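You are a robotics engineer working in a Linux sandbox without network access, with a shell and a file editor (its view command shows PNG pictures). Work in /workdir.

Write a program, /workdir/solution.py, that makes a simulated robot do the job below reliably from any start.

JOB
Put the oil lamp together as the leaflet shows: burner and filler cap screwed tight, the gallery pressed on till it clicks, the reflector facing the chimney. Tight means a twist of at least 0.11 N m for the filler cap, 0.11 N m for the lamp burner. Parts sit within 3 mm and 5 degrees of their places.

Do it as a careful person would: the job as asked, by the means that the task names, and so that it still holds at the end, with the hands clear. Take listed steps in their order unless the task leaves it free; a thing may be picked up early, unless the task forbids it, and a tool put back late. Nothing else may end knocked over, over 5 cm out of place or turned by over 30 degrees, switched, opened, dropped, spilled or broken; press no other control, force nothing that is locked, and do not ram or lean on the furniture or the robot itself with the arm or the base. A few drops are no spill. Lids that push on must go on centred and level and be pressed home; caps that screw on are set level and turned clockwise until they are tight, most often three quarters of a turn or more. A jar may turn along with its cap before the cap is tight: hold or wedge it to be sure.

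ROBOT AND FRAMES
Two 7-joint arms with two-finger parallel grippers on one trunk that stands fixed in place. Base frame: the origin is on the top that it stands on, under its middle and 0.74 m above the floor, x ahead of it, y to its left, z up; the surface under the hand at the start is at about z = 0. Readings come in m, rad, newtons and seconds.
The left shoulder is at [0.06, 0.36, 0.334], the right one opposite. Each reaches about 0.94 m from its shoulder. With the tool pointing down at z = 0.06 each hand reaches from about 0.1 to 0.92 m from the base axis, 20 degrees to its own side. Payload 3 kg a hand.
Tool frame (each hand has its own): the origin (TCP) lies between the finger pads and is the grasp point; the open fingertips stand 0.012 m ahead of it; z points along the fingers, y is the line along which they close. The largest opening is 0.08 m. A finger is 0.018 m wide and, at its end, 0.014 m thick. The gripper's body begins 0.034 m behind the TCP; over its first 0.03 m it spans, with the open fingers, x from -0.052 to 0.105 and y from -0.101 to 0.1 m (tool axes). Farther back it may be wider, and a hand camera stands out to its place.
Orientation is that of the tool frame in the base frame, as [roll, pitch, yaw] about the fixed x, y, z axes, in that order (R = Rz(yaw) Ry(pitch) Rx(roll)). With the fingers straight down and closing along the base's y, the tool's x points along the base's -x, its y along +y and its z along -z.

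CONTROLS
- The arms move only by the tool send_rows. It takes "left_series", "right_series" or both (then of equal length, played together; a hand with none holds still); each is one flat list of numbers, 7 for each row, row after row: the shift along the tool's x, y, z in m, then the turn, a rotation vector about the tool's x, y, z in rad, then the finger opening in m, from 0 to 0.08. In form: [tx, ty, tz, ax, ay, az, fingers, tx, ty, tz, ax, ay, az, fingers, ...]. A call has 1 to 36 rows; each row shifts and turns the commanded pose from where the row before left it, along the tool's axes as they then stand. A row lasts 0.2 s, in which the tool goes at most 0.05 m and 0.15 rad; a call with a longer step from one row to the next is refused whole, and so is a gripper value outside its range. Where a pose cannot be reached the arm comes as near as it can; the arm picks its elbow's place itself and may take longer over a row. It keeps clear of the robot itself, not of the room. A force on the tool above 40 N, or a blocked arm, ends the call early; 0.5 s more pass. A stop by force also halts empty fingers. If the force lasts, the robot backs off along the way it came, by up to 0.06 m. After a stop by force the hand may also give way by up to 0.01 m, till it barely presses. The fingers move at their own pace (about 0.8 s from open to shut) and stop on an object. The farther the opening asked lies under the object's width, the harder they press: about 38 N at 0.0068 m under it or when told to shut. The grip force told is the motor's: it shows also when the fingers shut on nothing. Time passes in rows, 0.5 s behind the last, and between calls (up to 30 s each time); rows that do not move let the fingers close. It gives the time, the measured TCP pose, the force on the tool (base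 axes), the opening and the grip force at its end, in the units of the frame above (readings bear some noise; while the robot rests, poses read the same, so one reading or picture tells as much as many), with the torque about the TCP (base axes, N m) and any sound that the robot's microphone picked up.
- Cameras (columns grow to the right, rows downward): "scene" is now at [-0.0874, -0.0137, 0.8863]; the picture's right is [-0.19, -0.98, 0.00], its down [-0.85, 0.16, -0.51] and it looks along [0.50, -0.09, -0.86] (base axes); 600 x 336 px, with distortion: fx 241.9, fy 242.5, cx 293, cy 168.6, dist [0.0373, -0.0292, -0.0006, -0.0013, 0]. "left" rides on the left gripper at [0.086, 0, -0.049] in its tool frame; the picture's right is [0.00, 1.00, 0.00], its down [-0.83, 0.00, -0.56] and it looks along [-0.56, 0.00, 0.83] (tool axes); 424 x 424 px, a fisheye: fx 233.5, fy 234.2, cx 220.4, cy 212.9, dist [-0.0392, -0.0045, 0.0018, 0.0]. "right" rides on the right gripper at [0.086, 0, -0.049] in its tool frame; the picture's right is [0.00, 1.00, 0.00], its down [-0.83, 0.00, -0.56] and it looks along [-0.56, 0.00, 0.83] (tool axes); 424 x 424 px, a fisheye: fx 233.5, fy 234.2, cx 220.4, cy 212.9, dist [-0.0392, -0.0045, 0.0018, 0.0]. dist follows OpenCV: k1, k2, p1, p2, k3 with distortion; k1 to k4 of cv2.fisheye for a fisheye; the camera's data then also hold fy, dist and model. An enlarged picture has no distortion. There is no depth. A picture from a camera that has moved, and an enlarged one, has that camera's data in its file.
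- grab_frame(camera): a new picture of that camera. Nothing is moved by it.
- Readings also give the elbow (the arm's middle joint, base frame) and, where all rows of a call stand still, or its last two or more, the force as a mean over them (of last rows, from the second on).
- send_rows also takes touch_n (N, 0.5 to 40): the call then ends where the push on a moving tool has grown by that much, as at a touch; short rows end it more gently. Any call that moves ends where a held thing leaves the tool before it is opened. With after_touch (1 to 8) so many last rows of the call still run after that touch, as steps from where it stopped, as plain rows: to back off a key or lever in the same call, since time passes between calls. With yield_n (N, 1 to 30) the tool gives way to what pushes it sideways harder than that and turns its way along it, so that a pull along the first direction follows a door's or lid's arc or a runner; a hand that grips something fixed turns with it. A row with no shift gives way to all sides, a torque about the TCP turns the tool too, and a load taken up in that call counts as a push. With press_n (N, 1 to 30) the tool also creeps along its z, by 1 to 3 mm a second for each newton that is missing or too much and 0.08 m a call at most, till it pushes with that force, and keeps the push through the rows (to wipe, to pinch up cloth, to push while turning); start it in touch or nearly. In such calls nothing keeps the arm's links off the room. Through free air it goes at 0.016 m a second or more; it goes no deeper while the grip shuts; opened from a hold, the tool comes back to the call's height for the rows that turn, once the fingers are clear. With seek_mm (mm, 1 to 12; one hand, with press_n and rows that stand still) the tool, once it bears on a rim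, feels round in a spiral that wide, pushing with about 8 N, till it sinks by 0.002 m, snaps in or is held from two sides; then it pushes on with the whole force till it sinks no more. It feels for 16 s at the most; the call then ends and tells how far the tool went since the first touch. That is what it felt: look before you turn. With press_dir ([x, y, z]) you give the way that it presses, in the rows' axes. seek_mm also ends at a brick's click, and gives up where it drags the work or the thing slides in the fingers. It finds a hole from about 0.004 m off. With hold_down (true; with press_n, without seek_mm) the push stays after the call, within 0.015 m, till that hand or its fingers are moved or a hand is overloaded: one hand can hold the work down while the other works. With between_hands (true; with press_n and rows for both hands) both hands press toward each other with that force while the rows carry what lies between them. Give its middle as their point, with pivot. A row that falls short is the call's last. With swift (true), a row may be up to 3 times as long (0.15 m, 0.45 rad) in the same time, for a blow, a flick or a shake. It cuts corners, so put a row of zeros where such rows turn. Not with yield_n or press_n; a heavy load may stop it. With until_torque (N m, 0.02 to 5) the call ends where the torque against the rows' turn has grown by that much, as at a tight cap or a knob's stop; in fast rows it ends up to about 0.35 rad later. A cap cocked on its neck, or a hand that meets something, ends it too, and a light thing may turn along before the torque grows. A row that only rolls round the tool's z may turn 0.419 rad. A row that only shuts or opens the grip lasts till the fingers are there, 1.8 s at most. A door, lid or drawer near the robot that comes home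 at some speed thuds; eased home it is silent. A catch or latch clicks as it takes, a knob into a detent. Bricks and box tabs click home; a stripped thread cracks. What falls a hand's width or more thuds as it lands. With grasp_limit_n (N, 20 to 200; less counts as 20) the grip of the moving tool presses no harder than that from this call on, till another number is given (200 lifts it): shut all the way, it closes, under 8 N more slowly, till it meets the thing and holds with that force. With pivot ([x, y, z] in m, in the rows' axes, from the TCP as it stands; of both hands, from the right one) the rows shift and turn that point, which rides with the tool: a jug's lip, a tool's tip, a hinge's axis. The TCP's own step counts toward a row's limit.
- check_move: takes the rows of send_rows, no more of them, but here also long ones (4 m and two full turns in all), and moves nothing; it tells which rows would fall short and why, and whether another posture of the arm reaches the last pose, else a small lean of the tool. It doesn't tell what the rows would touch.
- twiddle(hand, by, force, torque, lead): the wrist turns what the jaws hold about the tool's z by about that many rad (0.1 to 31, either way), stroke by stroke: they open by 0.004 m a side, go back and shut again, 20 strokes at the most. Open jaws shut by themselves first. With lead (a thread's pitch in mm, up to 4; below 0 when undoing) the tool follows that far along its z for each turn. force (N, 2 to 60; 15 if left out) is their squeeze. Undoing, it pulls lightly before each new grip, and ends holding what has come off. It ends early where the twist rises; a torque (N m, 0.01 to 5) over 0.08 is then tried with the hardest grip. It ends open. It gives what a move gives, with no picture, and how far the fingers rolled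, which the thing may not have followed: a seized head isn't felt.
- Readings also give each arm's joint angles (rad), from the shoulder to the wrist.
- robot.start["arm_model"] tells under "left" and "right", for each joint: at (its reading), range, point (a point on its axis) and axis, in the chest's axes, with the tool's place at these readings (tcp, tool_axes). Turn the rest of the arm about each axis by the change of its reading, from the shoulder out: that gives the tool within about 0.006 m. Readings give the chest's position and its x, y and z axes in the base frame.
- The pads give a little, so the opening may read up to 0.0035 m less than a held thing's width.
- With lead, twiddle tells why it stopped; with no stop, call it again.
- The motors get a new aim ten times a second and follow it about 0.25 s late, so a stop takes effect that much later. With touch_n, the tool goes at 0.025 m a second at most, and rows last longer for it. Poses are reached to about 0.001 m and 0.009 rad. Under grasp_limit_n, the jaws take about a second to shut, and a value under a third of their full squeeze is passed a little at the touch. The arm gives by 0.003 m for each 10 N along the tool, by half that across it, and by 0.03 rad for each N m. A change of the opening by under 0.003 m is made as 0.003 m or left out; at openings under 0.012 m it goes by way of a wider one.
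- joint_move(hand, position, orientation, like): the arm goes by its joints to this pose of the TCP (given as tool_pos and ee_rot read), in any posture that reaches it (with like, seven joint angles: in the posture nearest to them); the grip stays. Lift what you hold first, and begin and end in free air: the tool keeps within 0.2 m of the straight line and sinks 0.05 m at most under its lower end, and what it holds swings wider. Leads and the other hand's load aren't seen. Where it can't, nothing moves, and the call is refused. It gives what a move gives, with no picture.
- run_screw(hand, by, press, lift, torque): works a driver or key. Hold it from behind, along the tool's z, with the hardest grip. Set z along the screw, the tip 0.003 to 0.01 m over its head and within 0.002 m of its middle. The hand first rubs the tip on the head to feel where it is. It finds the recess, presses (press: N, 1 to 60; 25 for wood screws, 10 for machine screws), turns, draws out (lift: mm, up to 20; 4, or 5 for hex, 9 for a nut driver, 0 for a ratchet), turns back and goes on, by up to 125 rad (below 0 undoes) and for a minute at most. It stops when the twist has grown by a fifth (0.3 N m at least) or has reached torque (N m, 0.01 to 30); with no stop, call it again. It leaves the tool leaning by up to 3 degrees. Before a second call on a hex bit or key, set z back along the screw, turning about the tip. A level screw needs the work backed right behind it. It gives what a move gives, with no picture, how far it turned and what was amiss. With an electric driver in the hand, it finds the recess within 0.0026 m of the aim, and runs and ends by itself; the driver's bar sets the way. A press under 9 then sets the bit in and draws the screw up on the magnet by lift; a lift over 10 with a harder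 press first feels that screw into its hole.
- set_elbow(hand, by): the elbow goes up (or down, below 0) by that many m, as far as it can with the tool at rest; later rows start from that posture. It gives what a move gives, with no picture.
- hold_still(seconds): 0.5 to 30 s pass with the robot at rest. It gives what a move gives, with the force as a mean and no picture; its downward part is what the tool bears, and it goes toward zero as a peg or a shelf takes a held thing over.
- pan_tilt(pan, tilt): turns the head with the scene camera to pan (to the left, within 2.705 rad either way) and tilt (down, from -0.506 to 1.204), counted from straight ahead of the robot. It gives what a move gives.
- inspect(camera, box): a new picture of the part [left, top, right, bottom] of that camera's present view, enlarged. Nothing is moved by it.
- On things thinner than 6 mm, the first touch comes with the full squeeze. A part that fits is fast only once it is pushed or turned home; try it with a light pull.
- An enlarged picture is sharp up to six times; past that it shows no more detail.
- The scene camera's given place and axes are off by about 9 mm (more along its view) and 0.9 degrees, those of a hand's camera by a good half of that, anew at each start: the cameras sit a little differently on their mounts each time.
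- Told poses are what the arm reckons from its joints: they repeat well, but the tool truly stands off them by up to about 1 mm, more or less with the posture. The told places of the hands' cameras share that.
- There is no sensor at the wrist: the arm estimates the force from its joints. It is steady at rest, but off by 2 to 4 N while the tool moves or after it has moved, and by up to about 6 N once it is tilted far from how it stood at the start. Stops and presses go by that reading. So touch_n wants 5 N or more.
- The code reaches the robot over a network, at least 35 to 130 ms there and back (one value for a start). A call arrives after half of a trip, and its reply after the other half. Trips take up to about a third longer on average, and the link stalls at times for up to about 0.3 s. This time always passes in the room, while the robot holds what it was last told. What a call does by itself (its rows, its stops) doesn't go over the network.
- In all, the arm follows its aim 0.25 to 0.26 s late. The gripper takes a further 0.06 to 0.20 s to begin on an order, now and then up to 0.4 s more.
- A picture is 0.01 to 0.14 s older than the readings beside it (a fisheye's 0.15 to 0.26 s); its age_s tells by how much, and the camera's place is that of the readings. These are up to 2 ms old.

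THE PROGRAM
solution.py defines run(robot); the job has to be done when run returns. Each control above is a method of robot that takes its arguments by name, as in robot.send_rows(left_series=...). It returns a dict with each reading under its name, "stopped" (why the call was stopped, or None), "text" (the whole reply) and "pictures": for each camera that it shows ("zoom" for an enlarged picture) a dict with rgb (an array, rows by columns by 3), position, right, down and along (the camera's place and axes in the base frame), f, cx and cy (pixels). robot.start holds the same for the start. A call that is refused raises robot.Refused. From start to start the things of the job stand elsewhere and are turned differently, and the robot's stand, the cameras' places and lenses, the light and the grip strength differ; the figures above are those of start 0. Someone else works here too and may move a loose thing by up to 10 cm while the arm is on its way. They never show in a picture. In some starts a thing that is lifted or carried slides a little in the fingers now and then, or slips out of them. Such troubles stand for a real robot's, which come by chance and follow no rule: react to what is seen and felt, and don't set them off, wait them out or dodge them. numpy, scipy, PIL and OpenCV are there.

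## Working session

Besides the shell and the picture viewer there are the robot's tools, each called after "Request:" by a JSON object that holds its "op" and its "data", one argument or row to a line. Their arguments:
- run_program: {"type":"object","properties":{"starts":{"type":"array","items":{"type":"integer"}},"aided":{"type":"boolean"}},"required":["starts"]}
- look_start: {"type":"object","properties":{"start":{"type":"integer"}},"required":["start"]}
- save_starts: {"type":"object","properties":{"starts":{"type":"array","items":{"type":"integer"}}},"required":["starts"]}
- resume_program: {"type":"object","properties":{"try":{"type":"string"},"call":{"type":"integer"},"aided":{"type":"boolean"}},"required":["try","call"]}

Start 0 reads:
clock: 0.0
left_tool_pos: [0.4848, 0.0007, 0.3684]
left_ee_rot: [3.142, 0.0, 3.142]
left_wrist_force: [0.0, 0.0, 0.0]
left_ft_torque: [0.0, 0.0, 0.0]
left_width: 0.0799
left_grasp_force: 0.2
left_joint angles: [0.592, 0.002, 0.11, 1.972, 0.0, 1.169, 0.702]
left_elbow: [0.1232, 0.3061, 0.6499]
right_tool_pos: [0.5118, -0.4713, 0.3197]
right_ee_rot: [3.141, 0.0, 3.141]
right_wrist_force: [0.0, 0.0, 0.0]
right_ft_torque: [0.0, 0.0, 0.0]
right_width: 0.0799
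right_grasp_force: 0.2
right_joint angles: [-0.257, -0.23, 0.016, 2.361, 0.003, 1.012, -0.244]
right_elbow: [0.068, -0.361, 0.661]
chest position: [0.0001, 0.0, 0.334]
chest axes: [[1.0, 0.0, 0.0], [0.0, 1.0, 0.0], [0.0, 0.0, 1.0]]
head pan, tilt: [-0.187, 1.035]
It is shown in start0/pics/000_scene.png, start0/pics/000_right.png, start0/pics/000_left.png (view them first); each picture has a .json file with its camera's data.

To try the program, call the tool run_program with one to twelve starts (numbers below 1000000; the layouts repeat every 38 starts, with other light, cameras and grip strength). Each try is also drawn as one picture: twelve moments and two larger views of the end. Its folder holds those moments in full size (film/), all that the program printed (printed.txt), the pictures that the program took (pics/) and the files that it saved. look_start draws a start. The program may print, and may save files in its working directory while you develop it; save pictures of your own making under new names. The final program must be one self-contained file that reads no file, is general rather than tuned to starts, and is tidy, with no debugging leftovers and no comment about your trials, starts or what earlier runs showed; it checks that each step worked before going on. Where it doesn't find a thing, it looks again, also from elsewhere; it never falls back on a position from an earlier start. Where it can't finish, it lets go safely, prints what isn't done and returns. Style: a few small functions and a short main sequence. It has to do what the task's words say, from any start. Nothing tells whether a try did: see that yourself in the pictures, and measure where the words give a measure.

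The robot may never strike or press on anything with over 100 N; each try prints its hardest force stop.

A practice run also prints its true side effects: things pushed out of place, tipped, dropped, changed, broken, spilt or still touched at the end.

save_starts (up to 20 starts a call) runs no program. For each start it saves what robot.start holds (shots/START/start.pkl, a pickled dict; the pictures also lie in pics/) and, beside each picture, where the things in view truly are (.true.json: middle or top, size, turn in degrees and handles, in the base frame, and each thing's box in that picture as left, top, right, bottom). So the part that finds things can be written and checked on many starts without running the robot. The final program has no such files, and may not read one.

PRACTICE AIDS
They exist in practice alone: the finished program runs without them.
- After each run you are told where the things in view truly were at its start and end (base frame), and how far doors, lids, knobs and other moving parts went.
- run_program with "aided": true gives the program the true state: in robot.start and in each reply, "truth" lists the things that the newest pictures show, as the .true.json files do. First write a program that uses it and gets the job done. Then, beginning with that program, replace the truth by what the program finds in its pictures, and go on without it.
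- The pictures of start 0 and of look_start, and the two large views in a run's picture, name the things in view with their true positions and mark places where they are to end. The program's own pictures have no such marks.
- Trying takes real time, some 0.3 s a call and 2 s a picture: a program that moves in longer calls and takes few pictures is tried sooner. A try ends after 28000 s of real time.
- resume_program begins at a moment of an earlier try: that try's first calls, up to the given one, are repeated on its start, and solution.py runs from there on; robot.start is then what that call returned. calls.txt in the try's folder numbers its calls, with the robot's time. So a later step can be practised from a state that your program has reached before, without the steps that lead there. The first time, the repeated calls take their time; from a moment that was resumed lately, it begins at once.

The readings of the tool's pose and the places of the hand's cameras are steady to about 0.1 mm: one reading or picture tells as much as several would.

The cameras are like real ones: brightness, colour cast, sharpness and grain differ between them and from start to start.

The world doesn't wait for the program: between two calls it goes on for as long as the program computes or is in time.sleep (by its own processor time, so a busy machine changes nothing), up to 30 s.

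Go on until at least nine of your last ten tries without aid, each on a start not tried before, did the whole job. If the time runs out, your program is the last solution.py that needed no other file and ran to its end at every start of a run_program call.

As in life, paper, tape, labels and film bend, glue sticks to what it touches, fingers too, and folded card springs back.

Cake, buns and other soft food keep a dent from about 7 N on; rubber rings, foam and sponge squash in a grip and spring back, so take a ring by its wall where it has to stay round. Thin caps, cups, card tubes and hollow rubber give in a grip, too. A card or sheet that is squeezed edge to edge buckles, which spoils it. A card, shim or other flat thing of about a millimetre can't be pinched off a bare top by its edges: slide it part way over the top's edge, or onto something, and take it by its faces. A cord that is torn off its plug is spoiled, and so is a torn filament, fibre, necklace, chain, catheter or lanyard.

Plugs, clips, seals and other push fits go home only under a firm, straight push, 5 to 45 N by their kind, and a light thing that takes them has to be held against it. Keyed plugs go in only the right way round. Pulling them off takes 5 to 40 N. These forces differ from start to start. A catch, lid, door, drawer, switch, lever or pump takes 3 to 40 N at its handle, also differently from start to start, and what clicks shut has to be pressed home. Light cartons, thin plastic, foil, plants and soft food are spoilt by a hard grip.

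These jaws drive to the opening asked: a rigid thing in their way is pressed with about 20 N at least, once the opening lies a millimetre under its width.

```bash
cd /workdir; ls -laR . | head -50; cat start0/pics/*.json; nproc; free -g; python3 -c "import cv2, scipy, numpy, sys; print(cv2.__version__, scipy.__version__, numpy.__version__, sys.version)"; pip list 2>/dev/null
```

```text
.:
total 16
drwxr-xr-x  4 agent agent 4096 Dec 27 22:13 .
drwxr-xr-x 22 root  root  4096 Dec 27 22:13 ..
drwxr-xr-x  2 agent agent 4096 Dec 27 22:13 pics
drwxr-xr-x  3 agent agent 4096 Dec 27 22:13 start0

./pics:
total 8
drwxr-xr-x 2 agent agent 4096 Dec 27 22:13 .
drwxr-xr-x 4 agent agent 4096 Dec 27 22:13 ..

./start0:
total 12
drwxr-xr-x 3 agent agent 4096 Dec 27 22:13 .
drwxr-xr-x 4 agent agent 4096 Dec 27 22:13 ..
drwxr-xr-x 2 agent agent 4096 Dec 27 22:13 pics

./start0/pics:
total 716
drwxr-xr-x 2 agent agent   4096 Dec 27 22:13 .
drwxr-xr-x 3 agent agent   4096 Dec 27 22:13 ..
-rw-r--r-- 1 agent agent    265 Jan  1  1970 000_left.json
-rw-r--r-- 1 agent agent 237431 Jan  1  1970 000_left.png
-rw-r--r-- 1 agent agent    269 Jan  1  1970 000_right.json
-rw-r--r-- 1 agent agent 214655 Jan  1  1970 000_right.png
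-rw-r--r-- 1 agent agent    278 Jan  1  1970 000_scene.json
-rw-r--r-- 1 agent agent 256133 Jan  1  1970 000_scene.png
{"position": [0.4002, 0.0009, 0.4167], "right": [-0.0, 1.0, 0.0005], "down": [0.827, -0.0002, 0.5623], "along": [0.5623, 0.0004, -0.827], "f": 233.5, "cx": 220.4, "cy": 212.9, "fy": 234.2, "dist": [-0.0392, -0.0045, 0.0018, 0.0], "model": "fisheye", "age_s": 0.218}{"position": [0.4267, -0.471, 0.3691], "right": [-0.0008, 1.0, 0.0003], "down": [0.8268, 0.0005, 0.5625], "along": [0.5625, 0.0006, -0.8268], "f": 233.5, "cx": 220.4, "cy": 212.9, "fy": 234.2, "dist": [-0.0392, -0.0045, 0.0018, 0.0], "model": "fisheye", "age_s": 0.237}{"position": [-0.0874, -0.0137, 0.8863], "right": [-0.186, -0.9826, 0.0], "down": [-0.8453, 0.16, -0.5098], "along": [0.5009, -0.0948, -0.8603], "f": 241.9, "cx": 293.0, "cy": 168.6, "fy": 242.5, "dist": [0.0373, -0.0292, -0.0006, -0.0013, 0], "model": "radial", "age_s": 0.043}2
               total        used        free      shared  buff/cache   available
Mem:               3           0           3           0           0           3
Swap:              0           0           0
4.12.0 1.16.1 2.3.5 3.13.15 (main, Aug  5 2026, 12:25:43) [GCC 15.3.0]
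```

View /workdir/start0/pics/000_scene.png

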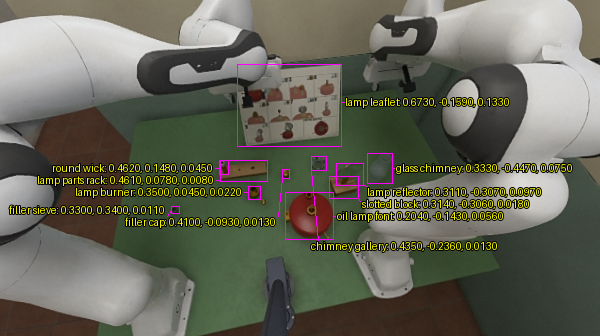

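View /workdir/start0/pics/000_left.png

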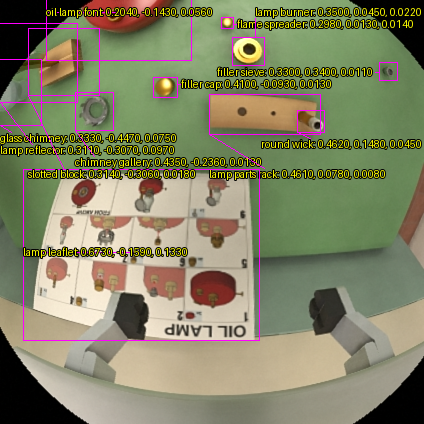

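View /workdir/start0/pics/000_right.png

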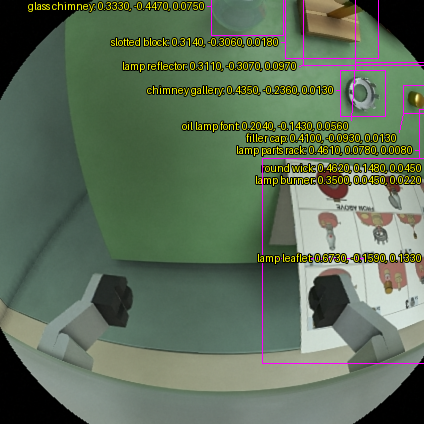

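Request:
{"op": "save_starts", "data": {
  "starts": [0,1,2,3,4,5,6,7,8,9,10,11,12,13,14,15,16,17,18,19]
}}

```text
shots/0: start.pkl, pics/000_scene.true.json, pics/000_right.true.json, pics/000_left.true.json
shots/1: start.pkl, pics/000_scene.true.json, pics/000_right.true.json, pics/000_left.true.json
shots/2: start.pkl, pics/000_scene.true.json, pics/000_right.true.json, pics/000_left.true.json
shots/3: start.pkl, pics/000_scene.true.json, pics/000_right.true.json, pics/000_left.true.json
shots/4: start.pkl, pics/000_scene.true.json, pics/000_right.true.json, pics/000_left.true.json
shots/5: start.pkl, pics/000_scene.true.json, pics/000_right.true.json, pics/000_left.true.json
shots/6: start.pkl, pics/000_scene.true.json, pics/000_right.true.json, pics/000_left.true.json
shots/7: start.pkl, pics/000_scene.true.json, pics/000_right.true.json, pics/000_left.true.json
shots/8: start.pkl, pics/000_scene.true.json, pics/000_right.true.json, pics/000_left.true.json
shots/9: start.pkl, pics/000_scene.true.json, pics/000_right.true.json, pics/000_left.true.json
shots/10: start.pkl, pics/000_scene.true.json, pics/000_right.true.json, pics/000_left.true.json
shots/11: start.pkl, pics/000_scene.true.json, pics/000_right.true.json, pics/000_left.true.json
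shots/12: start.pkl, pics/000_scene.true.json, pics/000_right.true.json, pics/000_left.true.json
shots/13: start.pkl, pics/000_scene.true.json, pics/000_right.true.json, pics/000_left.true.json
shots/14: start.pkl, pics/000_scene.true.json, pics/000_right.true.json, pics/000_left.true.json
shots/15: start.pkl, pics/000_scene.true.json, pics/000_right.true.json, pics/000_left.true.json
shots/16: start.pkl, pics/000_scene.true.json, pics/000_right.true.json, pics/000_left.true.json
shots/17: start.pkl, pics/000_scene.true.json, pics/000_right.true.json, pics/000_left.true.json
shots/18: start.pkl, pics/000_scene.true.json, pics/000_right.true.json, pics/000_left.true.json
shots/19: start.pkl, pics/000_scene.true.json, pics/000_right.true.json, pics/000_left.true.json
```

Request:
{"op": "save_starts", "data": {
  "starts": [20,21,22,23,24,25,26,27,28,29,30,31,32,33,34,35,36,37]
}}

```text
shots/20: start.pkl, pics/000_scene.true.json, pics/000_right.true.json, pics/000_left.true.json
shots/21: start.pkl, pics/000_scene.true.json, pics/000_right.true.json, pics/000_left.true.json
shots/22: start.pkl, pics/000_scene.true.json, pics/000_right.true.json, pics/000_left.true.json
shots/23: start.pkl, pics/000_scene.true.json, pics/000_right.true.json, pics/000_left.true.json
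shots/24: start.pkl, pics/000_scene.true.json, pics/000_right.true.json, pics/000_left.true.json
shots/25: start.pkl, pics/000_scene.true.json, pics/000_right.true.json, pics/000_left.true.json
shots/26: start.pkl, pics/000_scene.true.json, pics/000_right.true.json, pics/000_left.true.json
shots/27: start.pkl, pics/000_scene.true.json, pics/000_right.true.json, pics/000_left.true.json
shots/28: start.pkl, pics/000_scene.true.json, pics/000_right.true.json, pics/000_left.true.json
shots/29: start.pkl, pics/000_scene.true.json, pics/000_right.true.json, pics/000_left.true.json
shots/30: start.pkl, pics/000_scene.true.json, pics/000_right.true.json, pics/000_left.true.json
shots/31: start.pkl, pics/000_scene.true.json, pics/000_right.true.json, pics/000_left.true.json
shots/32: start.pkl, pics/000_scene.true.json, pics/000_right.true.json, pics/000_left.true.json
shots/33: start.pkl, pics/000_scene.true.json, pics/000_right.true.json, pics/000_left.true.json
shots/34: start.pkl, pics/000_scene.true.json, pics/000_right.true.json, pics/000_left.true.json
shots/35: start.pkl, pics/000_scene.true.json, pics/000_right.true.json, pics/000_left.true.json
shots/36: start.pkl, pics/000_scene.true.json, pics/000_right.true.json, pics/000_left.true.json
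shots/37: start.pkl, pics/000_scene.true.json, pics/000_right.true.json, pics/000_left.true.json
```

```bash
cd /workdir; ls shots/0 shots/0/pics; cat shots/0/pics/000_scene.true.json; echo; python3 -c "
import pickle
d=pickle.load(open('shots/0/start.pkl','rb'))
for k,v in d.items():
    if k=='pictures':
        for c,p in v.items(): print(c,{a:(b if a!='rgb' else b.shape) for a,b in p.items()})
    else: print(k,v)
"
```

```text
shots/0:
pics
start.pkl

shots/0/pics:
000_left.json
000_left.png
000_left.true.json
000_right.json
000_right.png
000_right.true.json
000_scene.json
000_scene.png
000_scene.true.json
{"time_s": 0.0, "things": [{"name": "oil lamp font", "centre": [0.204, -0.143, 0.056], "size": [0.179, 0.174, 0.112], "yaw": -4.0, "tilt": 0, "foot_top_z": [0.0, 0.112], "box": [285, 192, 333, 239]}, {"name": "filler sieve", "centre": [0.33, 0.34, 0.011], "size": [0.022, 0.022, 0.022], "yaw": -90.0, "tilt": 0, "foot_top_z": [0.0, 0.022], "box": [171, 206, 179, 213]}, {"name": "round wick", "centre": [0.462, 0.148, 0.045], "size": [0.019, 0.019, 0.082], "yaw": -91.0, "tilt": 0, "foot_top_z": [0.004, 0.086], "box": [219, 160, 228, 174]}, {"name": "flame spreader", "centre": [0.298, 0.013, 0.014], "size": [0.018, 0.018, 0.028], "yaw": -99.0, "tilt": 0, "foot_top_z": [0.0, 0.028]}, {"name": "glass chimney", "centre": [0.333, -0.447, 0.075], "size": [0.07, 0.067, 0.15], "yaw": 83.0, "tilt": 0, "foot_top_z": [0.0, 0.15], "box": [367, 153, 392, 183]}, {"name": "lamp reflector", "centre": [0.311, -0.307, 0.097], "size": [0.1, 0.009, 0.185], "yaw": -85.0, "tilt": 1, "foot_top_z": [0.004, 0.189], "box": [336, 163, 363, 185]}, {"name": "filler cap", "centre": [0.41, -0.093, 0.013], "size": [0.032, 0.032, 0.026], "yaw": -134.0, "tilt": 0, "foot_top_z": [0.0, 0.026], "box":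 [282, 169, 289, 178]}, {"name": "lamp burner", "centre": [0.35, 0.045, 0.022], "size": [0.046, 0.046, 0.044], "yaw": -83.0, "tilt": 0, "foot_top_z": [0.0, 0.044], "box": [248, 186, 260, 199]}, {"name": "chimney gallery", "centre": [0.435, -0.236, 0.013], "size": [0.058, 0.058, 0.026], "yaw": 94.0, "tilt": 0, "foot_top_z": [0.0, 0.026], "box": [311, 156, 326, 170]}, {"name": "lamp parts rack", "centre": [0.461, 0.078, 0.008], "size": [0.19, 0.06, 0.016], "yaw": -91.0, "tilt": 0, "foot_top_z": [0.0, 0.016], "box": [220, 160, 267, 181]}, {"name": "lamp leaflet", "centre": [0.673, -0.159, 0.133], "size": [0.42, 0.193, 0.265], "yaw": -92.0, "tilt": 0, "foot_top_z": [0.0, 0.265], "box": [237, 64, 341, 146]}, {"name": "slotted block", "centre": [0.314, -0.306, 0.018], "size": [0.09, 0.07, 0.036], "yaw": -85.0, "tilt": 0, "foot_top_z": [0.0, 0.036], "box": [329, 176, 358, 198]}]}
stopped None
text clock: 0.0
left_tool_pos: [0.4848, 0.0007, 0.3684]
left_ee_rot: [3.142, 0.0, 3.142]
left_wrist_force: [0.0, 0.0, 0.0]
left_ft_torque: [0.0, 0.0, 0.0]
left_width: 0.0799
left_grasp_force: 0.2
left_joint angles: [0.592, 0.002, 0.11, 1.972, 0.0, 1.169, 0.702]
left_elbow: [0.1232, 0.3061, 0.6499]
right_tool_pos: [0.5118, -0.4713, 0.3197]
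right_ee_rot: [3.141, 0.0, 3.141]
right_wrist_force: [0.0, 0.0, 0.0]
right_ft_torque: [0.0, 0.0, 0.0]
right_width: 0.0799
right_grasp_force: 0.2
right_joint angles: [-0.257, -0.23, 0.016, 2.361, 0.003, 1.012, -0.244]
right_elbow: [0.068, -0.361, 0.661]
chest position: [0.0001, 0.0, 0.334]
chest axes: [[1.0, 0.0, 0.0], [0.0, 1.0, 0.0], [0.0, 0.0, 1.0]]
head pan, tilt: [-0.187, 1.035]
clock 0.0
left_tool_pos [0.4848, 0.0007, 0.3684]
left_ee_rot [3.142, 0.0, 3.142]
left_wrist_force [0.0, 0.0, 0.0]
left_ft_torque [0.0, 0.0, 0.0]
left_width 0.0799
left_grasp_force 0.2
left_joint angles [0.592, 0.002, 0.11, 1.972, 0.0, 1.169, 0.702]
left_elbow [0.1232, 0.3061, 0.6499]
right_tool_pos [0.5118, -0.4713, 0.3197]
right_ee_rot [3.141, 0.0, 3.141]
right_wrist_force [0.0, 0.0, 0.0]
right_ft_torque [0.0, 0.0, 0.0]
right_width 0.0799
right_grasp_force 0.2
right_joint angles [-0.257, -0.23, 0.016, 2.361, 0.003, 1.012, -0.244]
right_elbow [0.068, -0.361, 0.661]
chest position [0.0001, 0.0, 0.334]
chest axes [[1.0, 0.0, 0.0], [0.0, 1.0, 0.0], [0.0, 0.0, 1.0]]
head pan, tilt [-0.187, 1.035]
scene {'position': array([-0.0874, -0.0137,  0.8863]), 'right': array([-0.186 , -0.9826,  0.    ]), 'down': array([-0.8453,  0.16  , -0.5098]), 'along': array([ 0.5009, -0.0948, -0.8603]), 'f': 241.9, 'cx': 293.0, 'cy': 168.6, 'fy': 242.5, 'dist': array([ 0.0373, -0.0292, -0.0006, -0.0013,  0.    ]), 'model': 'radial', 'age_s': 0.043, 'rgb': (336, 600, 3)}
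right {'position': array([ 0.4267, -0.471 ,  0.3691]), 'right': array([-8.e-04,  1.e+00,  3.e-04]), 'down': array([8.268e-01, 5.000e-04, 5.625e-01]), 'along': array([ 5.625e-01,  6.000e-04, -8.268e-01]), 'f': 233.5, 'cx': 220.4, 'cy': 212.9, 'fy': 234.2, 'dist': array([-0.0392, -0.0045,  0.0018,  0.    ]), 'model': 'fisheye', 'age_s': 0.237, 'rgb': (424, 424, 3)}
left {'position': array([0.4002, 0.0009, 0.4167]), 'right': array([-0.e+00,  1.e+00,  5.e-04]), 'down': array([ 8.270e-01, -2.000e-04,  5.623e-01]), 'along': array([ 5.623e-01,  4.000e-04, -8.270e-01]), 'f': 233.5, 'cx': 220.4, 'cy': 212.9, 'fy': 234.2, 'dist': array([-0.0392, -0.0045,  0.0018,  0.    ]), 'model': 'fisheye', 'age_s': 0.218, 'rgb': (424, 424, 3)}
arm_model {'left': {'at': [0.59149, 0.0014, 0.11048, 1.97135, -0.00035, 1.16902, 0.70162], 'range': [[-2.86234, 2.86234], [-1.72788, 1.72788], [-2.86234, 2.86234], [0.10472, 3.03687], [-2.86234, 2.86234], [-0.57596, 3.12414], [-3.64774, 2.07694]], 'point': [[0.06, 0.36, 0.0], [0.06, 0.36, 0.0], [0.0604, 0.3597, 0.316], [0.1234, 0.3065, 0.3159], [0.4178, 0.0574, 0.2416], [0.4178, 0.0574, 0.2416], [0.485, 0.0006, 0.1346]], 'axis': [[0.0, 0.0, -1.0], [0.5576, 0.8301, 0.0], [-0.0012, 0.0008, -1.0], [0.6457, 0.7636, -0.0002], [-0.7027, 0.5943, 0.3913], [0.6458, 0.7635, 0.0001], [0.0001, -0.0002, 1.0]], 'slides': [False, False, False, False, False, False, False], 'tcp': [0.485, 0.0007, 0.0346], 'tool_axes': [[-1.0, 0.0005, 0.0001], [0.0005, 1.0, 0.0002], [-0.0001, 0.0002, -1.0]]}, 'right': {'at': [-0.25726, -0.23126, 0.01501, 2.36073, 0.00401, 1.01194, -0.24487], 'range': [[-2.86234, 2.86234], [-1.72788, 1.72788], [-2.86234, 2.86234], [0.10472, 3.03687], [-2.86234, 2.86234], [-0.57596, 3.12414], [-3.64774, 2.07694]], 'point': [[0.06, -0.36, 0.0], [0.06, -0.36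, 0.0], [-0.01, -0.3416, 0.3076], [0.0679, -0.3608, 0.3265], [0.4264, -0.45, 0.1929], [0.4264, -0.45, 0.1929], [0.5118, -0.4713, 0.086]], 'axis': [[0.0, 0.0, 1.0], [0.2544, 0.9671, 0.0], [-0.2216, 0.0583, 0.9734], [0.2402, 0.9707, -0.0035], [0.8227, -0.2054, -0.5301], [0.2423, 0.9702, 0.0], [0.0002, 0.0, -1.0]], 'slides': [False, False, False, False, False, False, False], 'tcp': [0.5118, -0.4713, -0.014], 'tool_axes': [[-1.0, -0.0001, -0.0002], [-0.0001, 1.0, 0.0], [0.0002, 0.0, -1.0]]}}
```

Request:
{"op": "look_start", "data": {
  "start": 1
}}

```text
clock: 0.0
left_tool_pos: [0.5963, 0.3249, 0.3198]
left_ee_rot: [-3.141, 0.0, -3.141]
left_wrist_force: [0.0, 0.0, 0.0]
left_ft_torque: [0.0, 0.0, 0.0]
left_width: 0.0799
left_grasp_force: 0.0
left_joint angles: [0.077, -0.017, -0.01, 2.122, -0.002, 1.037, 0.066]
left_elbow: [0.137, 0.3549, 0.6509]
right_tool_pos: [0.6823, -0.1291, 0.2675]
right_ee_rot: [3.142, 0.002, 3.142]
right_wrist_force: [0.0, 0.0, 0.0]
right_ft_torque: [0.0, 0.0, 0.0]
right_width: 0.0799
right_grasp_force: 0.0
right_joint angles: [0.257, 0.408, 0.115, 1.679, -0.052, 1.056, 0.389]
right_elbow: [0.252, -0.2999, 0.5911]
chest position: [0.0001, -0.0001, 0.334]
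chest axes: [[1.0, -0.0002, 0.0], [0.0002, 1.0, 0.0], [0.0, 0.0, 1.0]]
head pan, tilt: [-0.113, 1.086]
pictures: runs/003_start1/pics/000_scene.png, runs/003_start1/pics/000_right.png, runs/003_start1/pics/000_left.png
```

```bash
cd /workdir; python3 -c "
import json,pickle,numpy as np,cv2
for s in range(38):
    d=pickle.load(open(f'shots/{s}/start.pkl','rb'))
    T={}
    for c in ['scene','left','right']:
        for t in json.load(open(f'shots/{s}/pics/000_{c}.true.json'))['things']:
            T[t['name']]=t
    print('---',s,d['left_tool_pos'],d['right_tool_pos'],d['head pan, tilt'], d['pictures']['scene']['position'])
    for n,t in sorted(T.items()):
        print('   ',n,t['centre'],t['size'],t['yaw'],t['tilt'],t['foot_top_z'], {k:v for k,v in t.items() if k not in ('name','centre','size','yaw','tilt','foot_top_z','box')})
" > alltruth.txt; head -150 alltruth.txt
python3 -c "
import pickle,numpy as np,cv2
ims=[pickle.load(open(f'/workdir/shots/{s}/start.pkl','rb'))['pictures']['scene']['rgb'] for s in range(38)]
for k in range(0,38,12):
    L=ims[k:k+12]
    L=[cv2.putText(np.ascontiguousarray(i).copy(),str(k+j),(5,25),0,0.9,(255,255,0),2) for j,i in enumerate(L)]
    while len(L)<12: L.append(L[0]*0)
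    m=np.vstack([np.hstack(L[i:i+3]) for i in range(0,12,3)])
    cv2.imwrite(f'/workdir/pics/m{k}.png',m[...,::-1])
"
```

```text
--- 0 [0.4848, 0.0007, 0.3684] [0.5118, -0.4713, 0.3197] [-0.187, 1.035] [-0.0874 -0.0137  0.8863]
    chimney gallery [0.435, -0.236, 0.013] [0.058, 0.058, 0.026] 94.0 0 [0.0, 0.026] {}
    filler cap [0.41, -0.093, 0.013] [0.032, 0.032, 0.026] -134.0 0 [0.0, 0.026] {}
    filler sieve [0.33, 0.34, 0.011] [0.022, 0.022, 0.022] -90.0 0 [0.0, 0.022] {}
    flame spreader [0.298, 0.013, 0.014] [0.018, 0.018, 0.028] -99.0 0 [0.0, 0.028] {}
    glass chimney [0.333, -0.447, 0.075] [0.07, 0.067, 0.15] 83.0 0 [0.0, 0.15] {}
    lamp burner [0.35, 0.045, 0.022] [0.046, 0.046, 0.044] -83.0 0 [0.0, 0.044] {}
    lamp leaflet [0.673, -0.159, 0.133] [0.42, 0.193, 0.265] -92.0 0 [0.0, 0.265] {}
    lamp parts rack [0.461, 0.078, 0.008] [0.19, 0.06, 0.016] -91.0 0 [0.0, 0.016] {}
    lamp reflector [0.311, -0.307, 0.097] [0.1, 0.009, 0.185] -85.0 1 [0.004, 0.189] {}
    oil lamp font [0.204, -0.143, 0.056] [0.179, 0.174, 0.112] -4.0 0 [0.0, 0.112] {}
    round wick [0.462, 0.148, 0.045] [0.019, 0.019, 0.082] -91.0 0 [0.004, 0.086] {}
    slotted block [0.314, -0.306, 0.018] [0.09, 0.07, 0.036] -85.0 0 [0.0, 0.036] {}
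--- 1 [0.5963, 0.3249, 0.3198] [0.6823, -0.1291, 0.2675] [-0.113, 1.086] [-0.0904 -0.0079  0.8828]
    chimney gallery [0.486, -0.015, 0.013] [0.058, 0.058, 0.026] -110.0 0 [0.0, 0.026] {}
    filler cap [0.297, 0.207, 0.013] [0.032, 0.032, 0.026] -26.0 0 [0.0, 0.026] {}
    filler sieve [0.278, 0.353, 0.011] [0.022, 0.022, 0.022] 66.0 0 [0.0, 0.022] {}
    flame spreader [0.192, 0.331, 0.014] [0.018, 0.018, 0.028] -174.0 0 [0.0, 0.028] {}
    glass chimney [0.124, -0.193, 0.075] [0.07, 0.067, 0.15] 21.0 0 [0.0, 0.15] {}
    lamp burner [0.324, 0.444, 0.022] [0.046, 0.046, 0.044] 154.0 0 [0.0, 0.044] {}
    lamp leaflet [0.673, 0.065, 0.133] [0.42, 0.193, 0.265] -92.0 0 [0.0, 0.265] {}
    lamp parts rack [0.507, 0.198, 0.008] [0.19, 0.06, 0.016] -97.0 0 [0.0, 0.016] {}
    lamp reflector [0.309, -0.286, 0.097] [0.1, 0.009, 0.185] -91.0 1 [0.004, 0.189] {}
    oil lamp font [0.296, 0.017, 0.056] [0.179, 0.174, 0.112] 103.0 0 [0.0, 0.112] {}
    round wick [0.516, 0.267, 0.045] [0.019, 0.019, 0.082] -97.0 0 [0.004, 0.086] {}
--- 2 [0.6704, 0.177, 0.3302] [0.4893, -0.2663, 0.3676] [0.035, 1.091] [-0.0905  0.0025  0.8823]
    chimney gallery [0.164, -0.018, 0.013] [0.058, 0.058, 0.026] 63.0 0 [0.0, 0.026] {}
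    filler cap [0.602, 0.159, 0.013] [0.032, 0.032, 0.026] 115.0 0 [0.0, 0.026] {}
    filler sieve [0.118, 0.233, 0.011] [0.022, 0.022, 0.022] 61.0 0 [0.0, 0.022] {}
    flame spreader [0.289, 0.234, 0.014] [0.018, 0.018, 0.028] 97.0 0 [0.0, 0.028] {}
    glass chimney [0.299, -0.356, 0.075] [0.07, 0.067, 0.15] -107.0 0 [0.0, 0.15] {}
    lamp burner [0.479, 0.114, 0.022] [0.046, 0.046, 0.044] -92.0 0 [0.0, 0.044] {}
    lamp leaflet [0.665, -0.099, 0.133] [0.42, 0.193, 0.265] -87.0 0 [0.0, 0.265] {}
    lamp parts rack [0.38, 0.154, 0.008] [0.19, 0.06, 0.016] -99.0 0 [0.0, 0.016] {}
    lamp reflector [0.425, -0.286, 0.097] [0.1, 0.009, 0.185] -99.0 1 [0.004, 0.189] {}
    oil lamp font [0.355, -0.108, 0.056] [0.179, 0.174, 0.112] -160.0 0 [0.0, 0.112] {}
    round wick [0.39, 0.223, 0.045] [0.019, 0.019, 0.082] -99.0 0 [0.004, 0.086] {}
    slotted block [0.428, -0.287, 0.018] [0.09, 0.07, 0.036] -99.0 0 [0.0, 0.036] {}
--- 3 [0.5035, 0.2189, 0.3037] [0.6119, -0.307, 0.288] [0.033, 1.194] [-0.099   0.0021  0.8756]
    chimney gallery [0.424, -0.383, 0.013] [0.058, 0.058, 0.026] 138.0 0 [0.0, 0.026] {}
    filler cap [0.451, 0.286, 0.013] [0.032, 0.032, 0.026] 166.0 0 [0.0, 0.026] {}
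    filler sieve [0.145, 0.255, 0.011] [0.022, 0.022, 0.022] 114.0 0 [0.0, 0.022] {}
    glass chimney [0.194, -0.265, 0.075] [0.07, 0.067, 0.15] 44.0 0 [0.0, 0.15] {}
    lamp burner [0.043, 0.128, 0.022] [0.046, 0.046, 0.044] 130.0 0 [0.0, 0.044] {}
    lamp leaflet [0.569, -0.074, 0.133] [0.42, 0.193, 0.265] -93.0 0 [0.0, 0.265] {}
    lamp parts rack [0.275, 0.282, 0.008] [0.19, 0.06, 0.016] -86.0 0 [0.0, 0.016] {}
    lamp reflector [0.36, -0.233, 0.097] [0.1, 0.009, 0.185] -113.0 1 [0.004, 0.189] {}
    oil lamp font [0.3, 0.0, 0.056] [0.179, 0.174, 0.112] -129.0 0 [0.0, 0.112] {}
    round wick [0.27, 0.351, 0.045] [0.019, 0.019, 0.082] -86.0 0 [0.004, 0.086] {}
    slotted block [0.363, -0.234, 0.018] [0.09, 0.07, 0.036] -113.0 0 [0.0, 0.036] {}
--- 4 [0.54, 0.2265, 0.2689] [0.581, -0.3312, 0.334] [-0.094, 1.051] [-0.0875 -0.0068  0.8852]
    chimney gallery [0.176, -0.016, 0.013] [0.058, 0.058, 0.026] 175.0 0 [0.0, 0.026] {}
    filler cap [0.475, -0.05, 0.013] [0.032, 0.032, 0.026] 121.0 0 [0.0, 0.026] {}
    filler sieve [0.251, 0.078, 0.011] [0.022, 0.022, 0.022] 94.0 0 [0.0, 0.022] {}
    flame spreader [0.402, 0.078, 0.014] [0.018, 0.018, 0.028] 50.0 0 [0.0, 0.028] {}
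    glass chimney [0.175, -0.224, 0.075] [0.07, 0.067, 0.15] 52.0 0 [0.0, 0.15] {}
    lamp burner [0.286, 0.15, 0.022] [0.046, 0.046, 0.044] 125.0 0 [0.0, 0.044] {}
    lamp leaflet [0.676, -0.138, 0.133] [0.42, 0.193, 0.265] -87.0 0 [0.0, 0.265] {}
    lamp parts rack [0.456, 0.247, 0.008] [0.19, 0.06, 0.016] -93.0 0 [0.0, 0.016] {}
    lamp reflector [0.378, -0.278, 0.097] [0.1, 0.009, 0.185] -61.0 1 [0.004, 0.189] {}
    oil lamp font [0.327, -0.04, 0.056] [0.179, 0.174, 0.112] -90.0 0 [0.0, 0.112] {}
    round wick [0.459, 0.317, 0.045] [0.019, 0.019, 0.082] -93.0 0 [0.004, 0.086] {}
    slotted block [0.381, -0.276, 0.018] [0.09, 0.07, 0.036] -61.0 0 [0.0, 0.036] {}
--- 5 [0.6002, 0.2671, 0.3167] [0.5284, -0.255, 0.3274] [0.047, 1.15] [-0.0953  0.0031  0.8784]
    chimney gallery [0.086, -0.157, 0.013] [0.058, 0.058, 0.026] -136.0 0 [0.0, 0.026] {}
    filler cap [0.371, 0.168, 0.013] [0.032, 0.032, 0.026] -28.0 0 [0.0, 0.026] {}
    filler sieve [0.487, 0.097, 0.011] [0.022, 0.022, 0.022] -16.0 0 [0.0, 0.022] {}
    flame spreader [0.243, 0.308, 0.014] [0.018, 0.018, 0.028] -104.0 0 [0.0, 0.028] {}
    glass chimney [0.322, -0.276, 0.075] [0.07, 0.067, 0.15] -90.0 0 [0.0, 0.15] {}
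    lamp burner [0.22, 0.224, 0.022] [0.046, 0.046, 0.044] -31.0 0 [0.0, 0.044] {}
    lamp leaflet [0.662, 0.109, 0.133] [0.42, 0.193, 0.265] -81.0 0 [0.0, 0.265] {}
    lamp parts rack [0.43, 0.305, 0.008] [0.19, 0.06, 0.016] -87.0 0 [0.0, 0.016] {}
    lamp reflector [0.471, -0.248, 0.097] [0.1, 0.009, 0.185] -94.0 1 [0.004, 0.189] {}
    oil lamp font [0.283, -0.012, 0.056] [0.179, 0.174, 0.112] -65.0 0 [0.0, 0.112] {}
    round wick [0.427, 0.375, 0.045] [0.019, 0.019, 0.082] -87.0 0 [0.004, 0.086] {}
    slotted block [0.475, -0.249, 0.018] [0.09, 0.07, 0.036] -94.0 0 [0.0, 0.036] {}
--- 6 [0.6118, -0.0048, 0.3461] [0.4883, -0.4911, 0.3435] [-0.131, 1.143] [-0.0952 -0.0085  0.8789]
    chimney gallery [0.222, -0.277, 0.013] [0.058, 0.058, 0.026] 157.0 0 [0.0, 0.026] {}
    filler cap [0.131, -0.094, 0.013] [0.032, 0.032, 0.026] 115.0 0 [0.0, 0.026] {}
    filler sieve [0.481, 0.233, 0.011] [0.022, 0.022, 0.022] 126.0 0 [0.0, 0.022] {}
    flame spreader [0.168, 0.217, 0.014] [0.018, 0.018, 0.028] -143.0 0 [0.0, 0.028] {}
    glass chimney [0.298, -0.459, 0.075] [0.07, 0.067, 0.15] 34.0 0 [0.0, 0.15] {}
    lamp burner [0.23, 0.195, 0.022] [0.046, 0.046, 0.044] 108.0 0 [0.0, 0.044] {}
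    lamp leaflet [0.561, -0.158, 0.133] [0.42, 0.193, 0.265] -83.0 0 [0.0, 0.265] {}
    lamp reflector [0.37, -0.286, 0.097] [0.1, 0.009, 0.185] -93.0 1 [0.004, 0.189] {}
    oil lamp font [0.289, -0.029, 0.056] [0.179, 0.174, 0.112] -90.0 0 [0.0, 0.112] {}
    round wick [0.321, 0.327, 0.045] [0.019, 0.019, 0.082] -89.0 0 [0.004, 0.086] {}
    slotted block [0.373, -0.286, 0.018] [0.09, 0.07, 0.036] -93.0 0 [0.0, 0.036] {}
--- 7 [0.6244, 0.1887, 0.3069] [0.5381, -0.4466, 0.2735] [-0.023, 1.138] [-0.0942 -0.0015  0.8792]
    chimney gallery [0.159, -0.15, 0.013] [0.058, 0.058, 0.026] -111.0 0 [0.0, 0.026] {}
    filler cap [0.464, 0.161, 0.013] [0.032, 0.032, 0.026] 142.0 0 [0.0, 0.026] {}
    filler sieve [0.179, 0.011, 0.011] [0.022, 0.022, 0.022] -109.0 0 [0.0, 0.022] {}
    flame spreader [0.238, 0.239, 0.014] [0.018, 0.018, 0.028] 103.0 0 [0.0, 0.028] {}
    glass chimney [0.245, -0.428, 0.075] [0.07, 0.067, 0.15] 94.0 0 [0.0, 0.15] {}
    lamp burner [0.252, 0.313, 0.022] [0.046, 0.046, 0.044] 111.0 0 [0.0, 0.044] {}
    lamp leaflet [0.635, -0.134, 0.133] [0.42, 0.193, 0.265] -92.0 0 [0.0, 0.265] {}
    lamp parts rack [0.374, 0.15, 0.008] [0.19, 0.06, 0.016] -90.0 0 [0.0, 0.016] {}
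    lamp reflector [0.359, -0.389, 0.097] [0.1, 0.009, 0.185] -58.0 1 [0.004, 0.189] {}
    oil lamp font [0.348, -0.101, 0.056] [0.179, 0.174, 0.112] -144.0 0 [0.0, 0.112] {}
    round wick [0.374, 0.22, 0.045] [0.019, 0.019, 0.082] -90.0 0 [0.004, 0.086] {}
    slotted block [0.362, -0.387, 0.018] [0.09, 0.07, 0.036] -58.0 0 [0.0, 0.036] {}
--- 8 [0.4604, 0.4895, 0.3392] [0.5771, 0.0813, 0.3529] [0.211, 1.213] [-0.1019  0.0124  0.8745]
    chimney gallery [0.257, -0.103, 0.013] [0.058, 0.058, 0.026] -61.0 0 [0.0, 0.026] {}
    filler cap [0.292, 0.496, 0.013] [0.032, 0.032, 0.026] 123.0 0 [0.0, 0.026] {}
    filler sieve [0.414, 0.263, 0.011] [0.022, 0.022, 0.022] 88.0 0 [0.0, 0.022] {}
    flame spreader [0.425, 0.143, 0.014] [0.018, 0.018, 0.028] -78.0 0 [0.0, 0.028] {}
    glass chimney [0.042, -0.138, 0.075] [0.07, 0.067, 0.15] 99.0 0 [0.0, 0.15] {}
    lamp burner [0.261, 0.332, 0.022] [0.046, 0.046, 0.044] 43.0 0 [0.0, 0.044] {}
    lamp leaflet [0.663, 0.052, 0.133] [0.42, 0.193, 0.265] -81.0 0 [0.0, 0.265] {}
    lamp parts rack [0.345, 0.32, 0.008] [0.19, 0.06, 0.016] -94.0 0 [0.0, 0.016] {}
    lamp reflector [0.374, -0.22, 0.097] [0.1, 0.009, 0.185] -66.0 1 [0.004, 0.189] {}
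    oil lamp font [0.287, 0.102, 0.056] [0.179, 0.174, 0.112] 14.0 0 [0.0, 0.112] {}
    round wick [0.35, 0.39, 0.045] [0.019, 0.019, 0.082] -94.0 0 [0.004, 0.086] {}
--- 9 [0.6698, 0.0284, 0.3067] [0.4156, -0.3493, 0.3087] [-0.105, 1.105] [-0.0919 -0.0071  0.8814]
    chimney gallery [0.18, -0.097, 0.013] [0.058, 0.058, 0.026] -99.0 0 [0.0, 0.026] {}
    filler cap [0.498, -0.176, 0.013] [0.032, 0.032, 0.026] 29.0 0 [0.0, 0.026] {}
    filler sieve [0.23, 0.059, 0.011] [0.022, 0.022, 0.022] 159.0 0 [0.0, 0.022] {}
    flame spreader [0.141, 0.058, 0.014] [0.018, 0.018, 0.028] 64.0 0 [0.0, 0.028] {}
    glass chimney [0.239, -0.325, 0.075] [0.07, 0.067, 0.15] 118.0 0 [0.0, 0.15] {}
    lamp burner [0.282, 0.166, 0.022] [0.046, 0.046, 0.044] 150.0 0 [0.0, 0.044] {}
    lamp leaflet [0.652, -0.04, 0.133] [0.42, 0.193, 0.265] -85.0 0 [0.0, 0.265] {}
    lamp parts rack [0.441, 0.161, 0.008] [0.19, 0.06, 0.016] -107.0 0 [0.0, 0.016] {}
    lamp reflector [0.434, -0.37, 0.097] [0.1, 0.009, 0.185] -108.0 1 [0.004, 0.189] {}
    oil lamp font [0.351, -0.09, 0.056] [0.179, 0.174, 0.112] -86.0 0 [0.0, 0.112] {}
    round wick [0.462, 0.228, 0.045] [0.019, 0.019, 0.082] -107.0 0 [0.004, 0.086] {}
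    slotted block [0.437, -0.371, 0.018] [0.09, 0.07, 0.036] -108.0 0 [0.0, 0.036] {}
--- 10 [0.5954, 0.2578, 0.3224] [0.5853, -0.2511, 0.3594] [-0.108, 1.145] [-0.0951 -0.0071  0.8788]
    chimney gallery [0.203, -0.208, 0.013] [0.058, 0.058, 0.026] 119.0 0 [0.0, 0.026] {}
    filler cap [0.094, 0.063, 0.013] [0.032, 0.032, 0.026] 120.0 0 [0.0, 0.026] {}
    filler sieve [0.063, 0.198, 0.011] [0.022, 0.022, 0.022] 54.0 0 [0.0, 0.022] {}
    flame spreader [0.2, -0.015, 0.014] [0.018, 0.018, 0.028] 173.0 0 [0.0, 0.028] {}
    glass chimney [0.204, -0.097, 0.075] [0.07, 0.067, 0.15] -89.0 0 [0.0, 0.15] {}
    lamp burner [0.396, 0.36, 0.022] [0.046, 0.046, 0.044] -158.0 0 [0.0, 0.044] {}
    lamp leaflet [0.618, -0.086, 0.133] [0.42, 0.193, 0.265] -93.0 0 [0.0, 0.265] {}
    lamp parts rack [0.337, 0.188, 0.008] [0.19, 0.06, 0.016] -99.0 0 [0.0, 0.016] {}
    lamp reflector [0.38, -0.249, 0.097] [0.1, 0.009, 0.185] -85.0 1 [0.004, 0.189] {}
    oil lamp font [0.36, -0.055, 0.056] [0.179, 0.174, 0.112] 175.0 0 [0.0, 0.112] {}
    round wick [0.347, 0.258, 0.045] [0.019, 0.019, 0.082] -99.0 0 [0.004, 0.086] {}
    slotted block [0.383, -0.248, 0.018] [0.09, 0.07, 0.036] -85.0 0 [0.0, 0.036] {}
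--- 11 [0.6447, 0.2072, 0.3096] [0.6339, -0.2691, 0.2736] [-0.192, 1.152] [-0.0966 -0.0123  0.8783]
    chimney gallery [0.348, 0.028, 0.013] [0.058, 0.058, 0.026] -114.0 0 [0.0, 0.026] {}
    filler cap [0.128, 0.201, 0.013] [0.032, 0.032, 0.026] 178.0 0 [0.0, 0.026] {}
    filler sieve [0.076, 0.22, 0.011] [0.022, 0.022, 0.022] 88.0 0 [0.0, 0.022] {}
    flame spreader [0.444, 0.061, 0.014] [0.018, 0.018, 0.028] -63.0 0 [0.0, 0.028] {}
    glass chimney [0.264, -0.32, 0.075] [0.07, 0.067, 0.15] 17.0 0 [0.0, 0.15] {}
    lamp burner [0.464, 0.292, 0.022] [0.046, 0.046, 0.044] 93.0 0 [0.0, 0.044] {}
    lamp leaflet [0.659, 0.178, 0.133] [0.42, 0.193, 0.265] -86.0 0 [0.0, 0.265] {}
    lamp reflector [0.473, -0.089, 0.097] [0.1, 0.009, 0.185] -88.0 1 [0.004, 0.189] {}
    oil lamp font [0.178, -0.105, 0.056] [0.179, 0.174, 0.112] -80.0 0 [0.0, 0.112] {}
    round wick [0.34, 0.286, 0.045] [0.019, 0.019, 0.082] -120.0 0 [0.004, 0.086] {}
```

View /workdir/pics/m0.png

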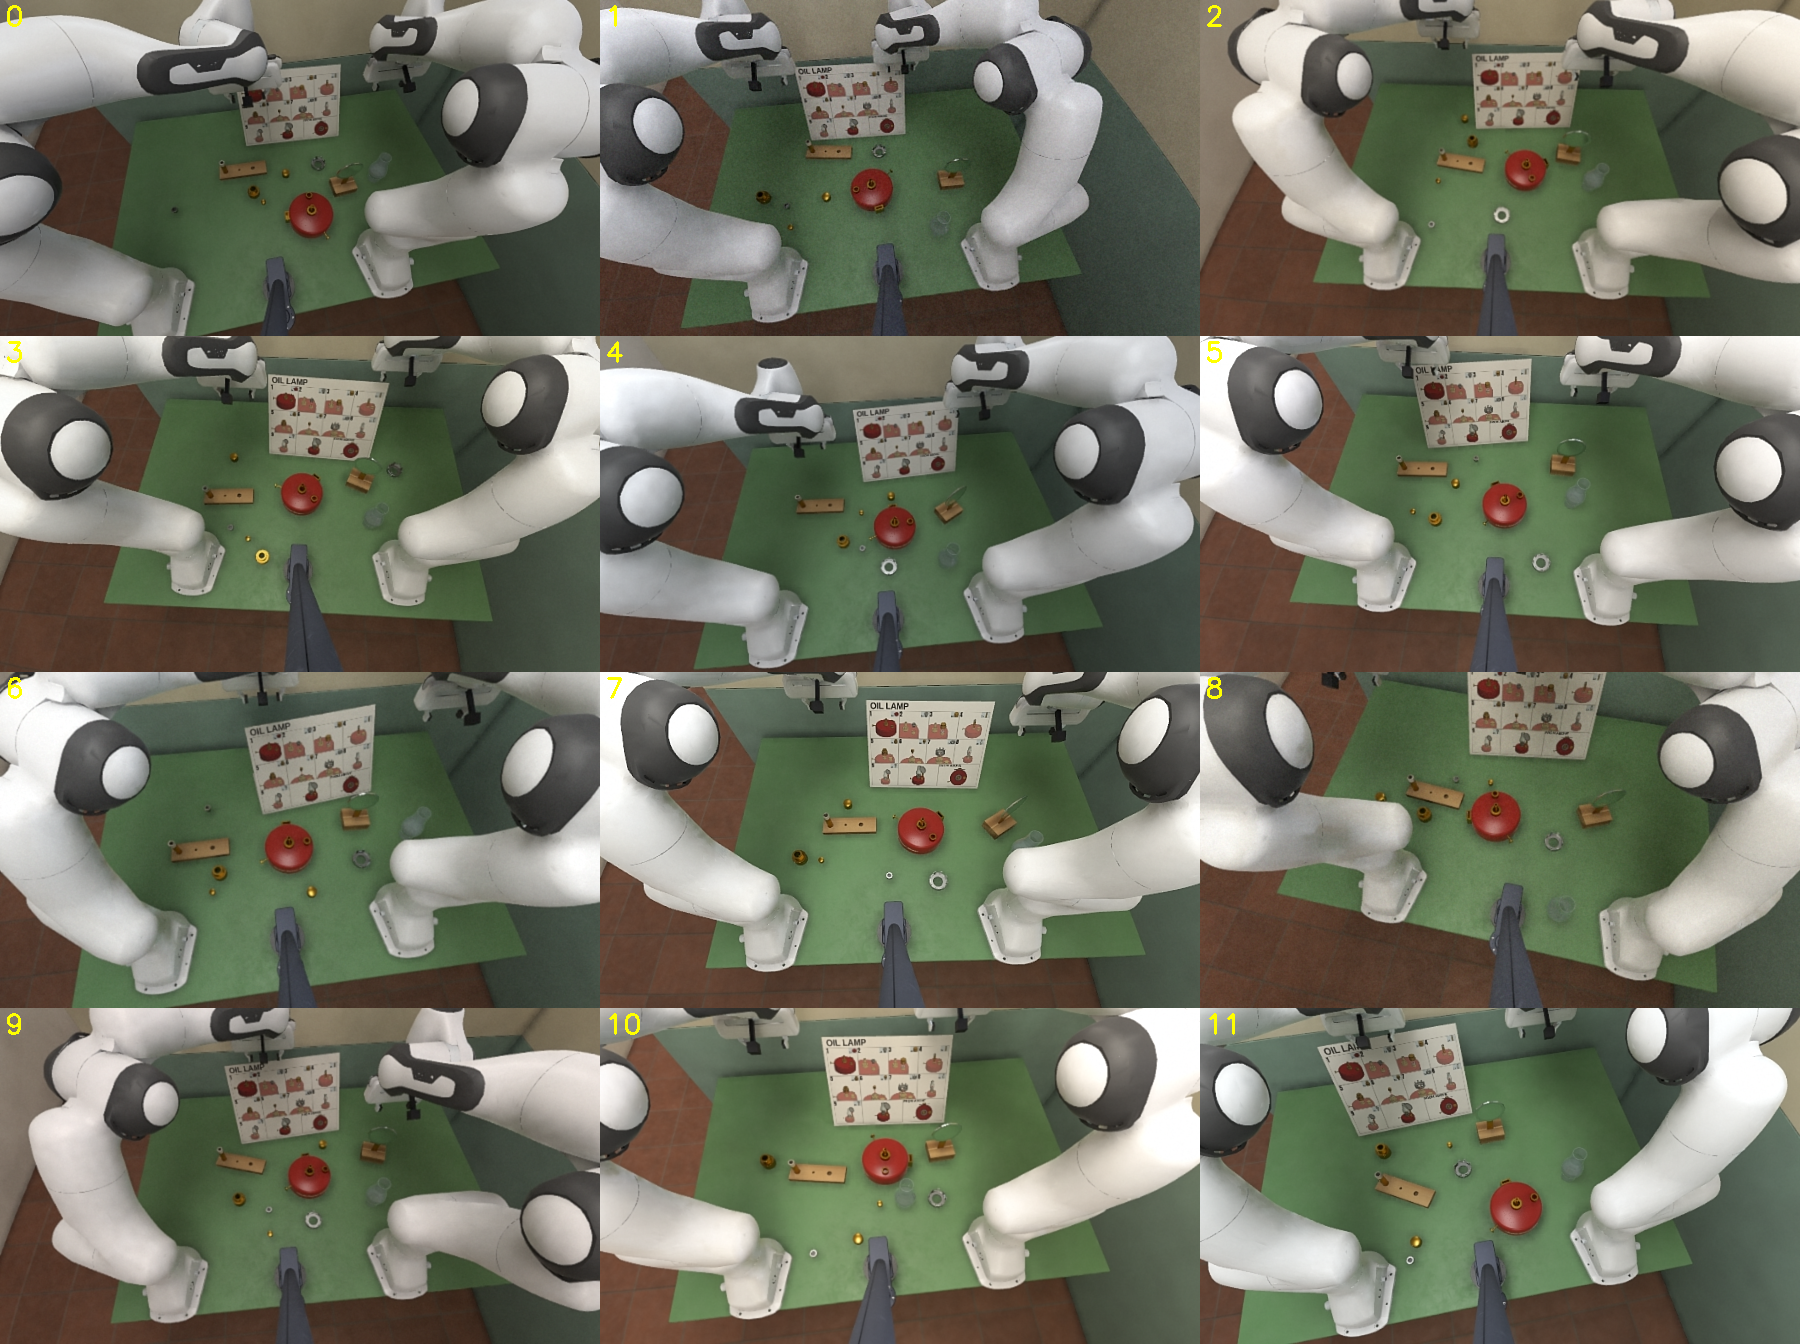

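```bash
cd /workdir; cat > solution.py <<'EOF'
import numpy as np, cv2
def run(robot):
    print(robot.start.get('truth'))
    r=robot.inspect(camera='scene',box=[262,22,394,122])
    print(r['text']); print({k:(v if k!='rgb' else v.shape) for k,v in r['pictures']['zoom'].items()})
    r=robot.inspect(camera='scene',box=[285,125,355,195])
    r=robot.inspect(camera='scene',box=[370,115,450,195])
    r=robot.inspect(camera='scene',box=[185,120,285,200])
    r=robot.inspect(camera='scene',box=[275,185,355,230])
    print({k:(v if k!='rgb' else v.shape) for k,v in r['pictures']['zoom'].items()})
    print([m for m in dir(robot) if not m.startswith('__')])
EOF
```

```text
(no output)
```

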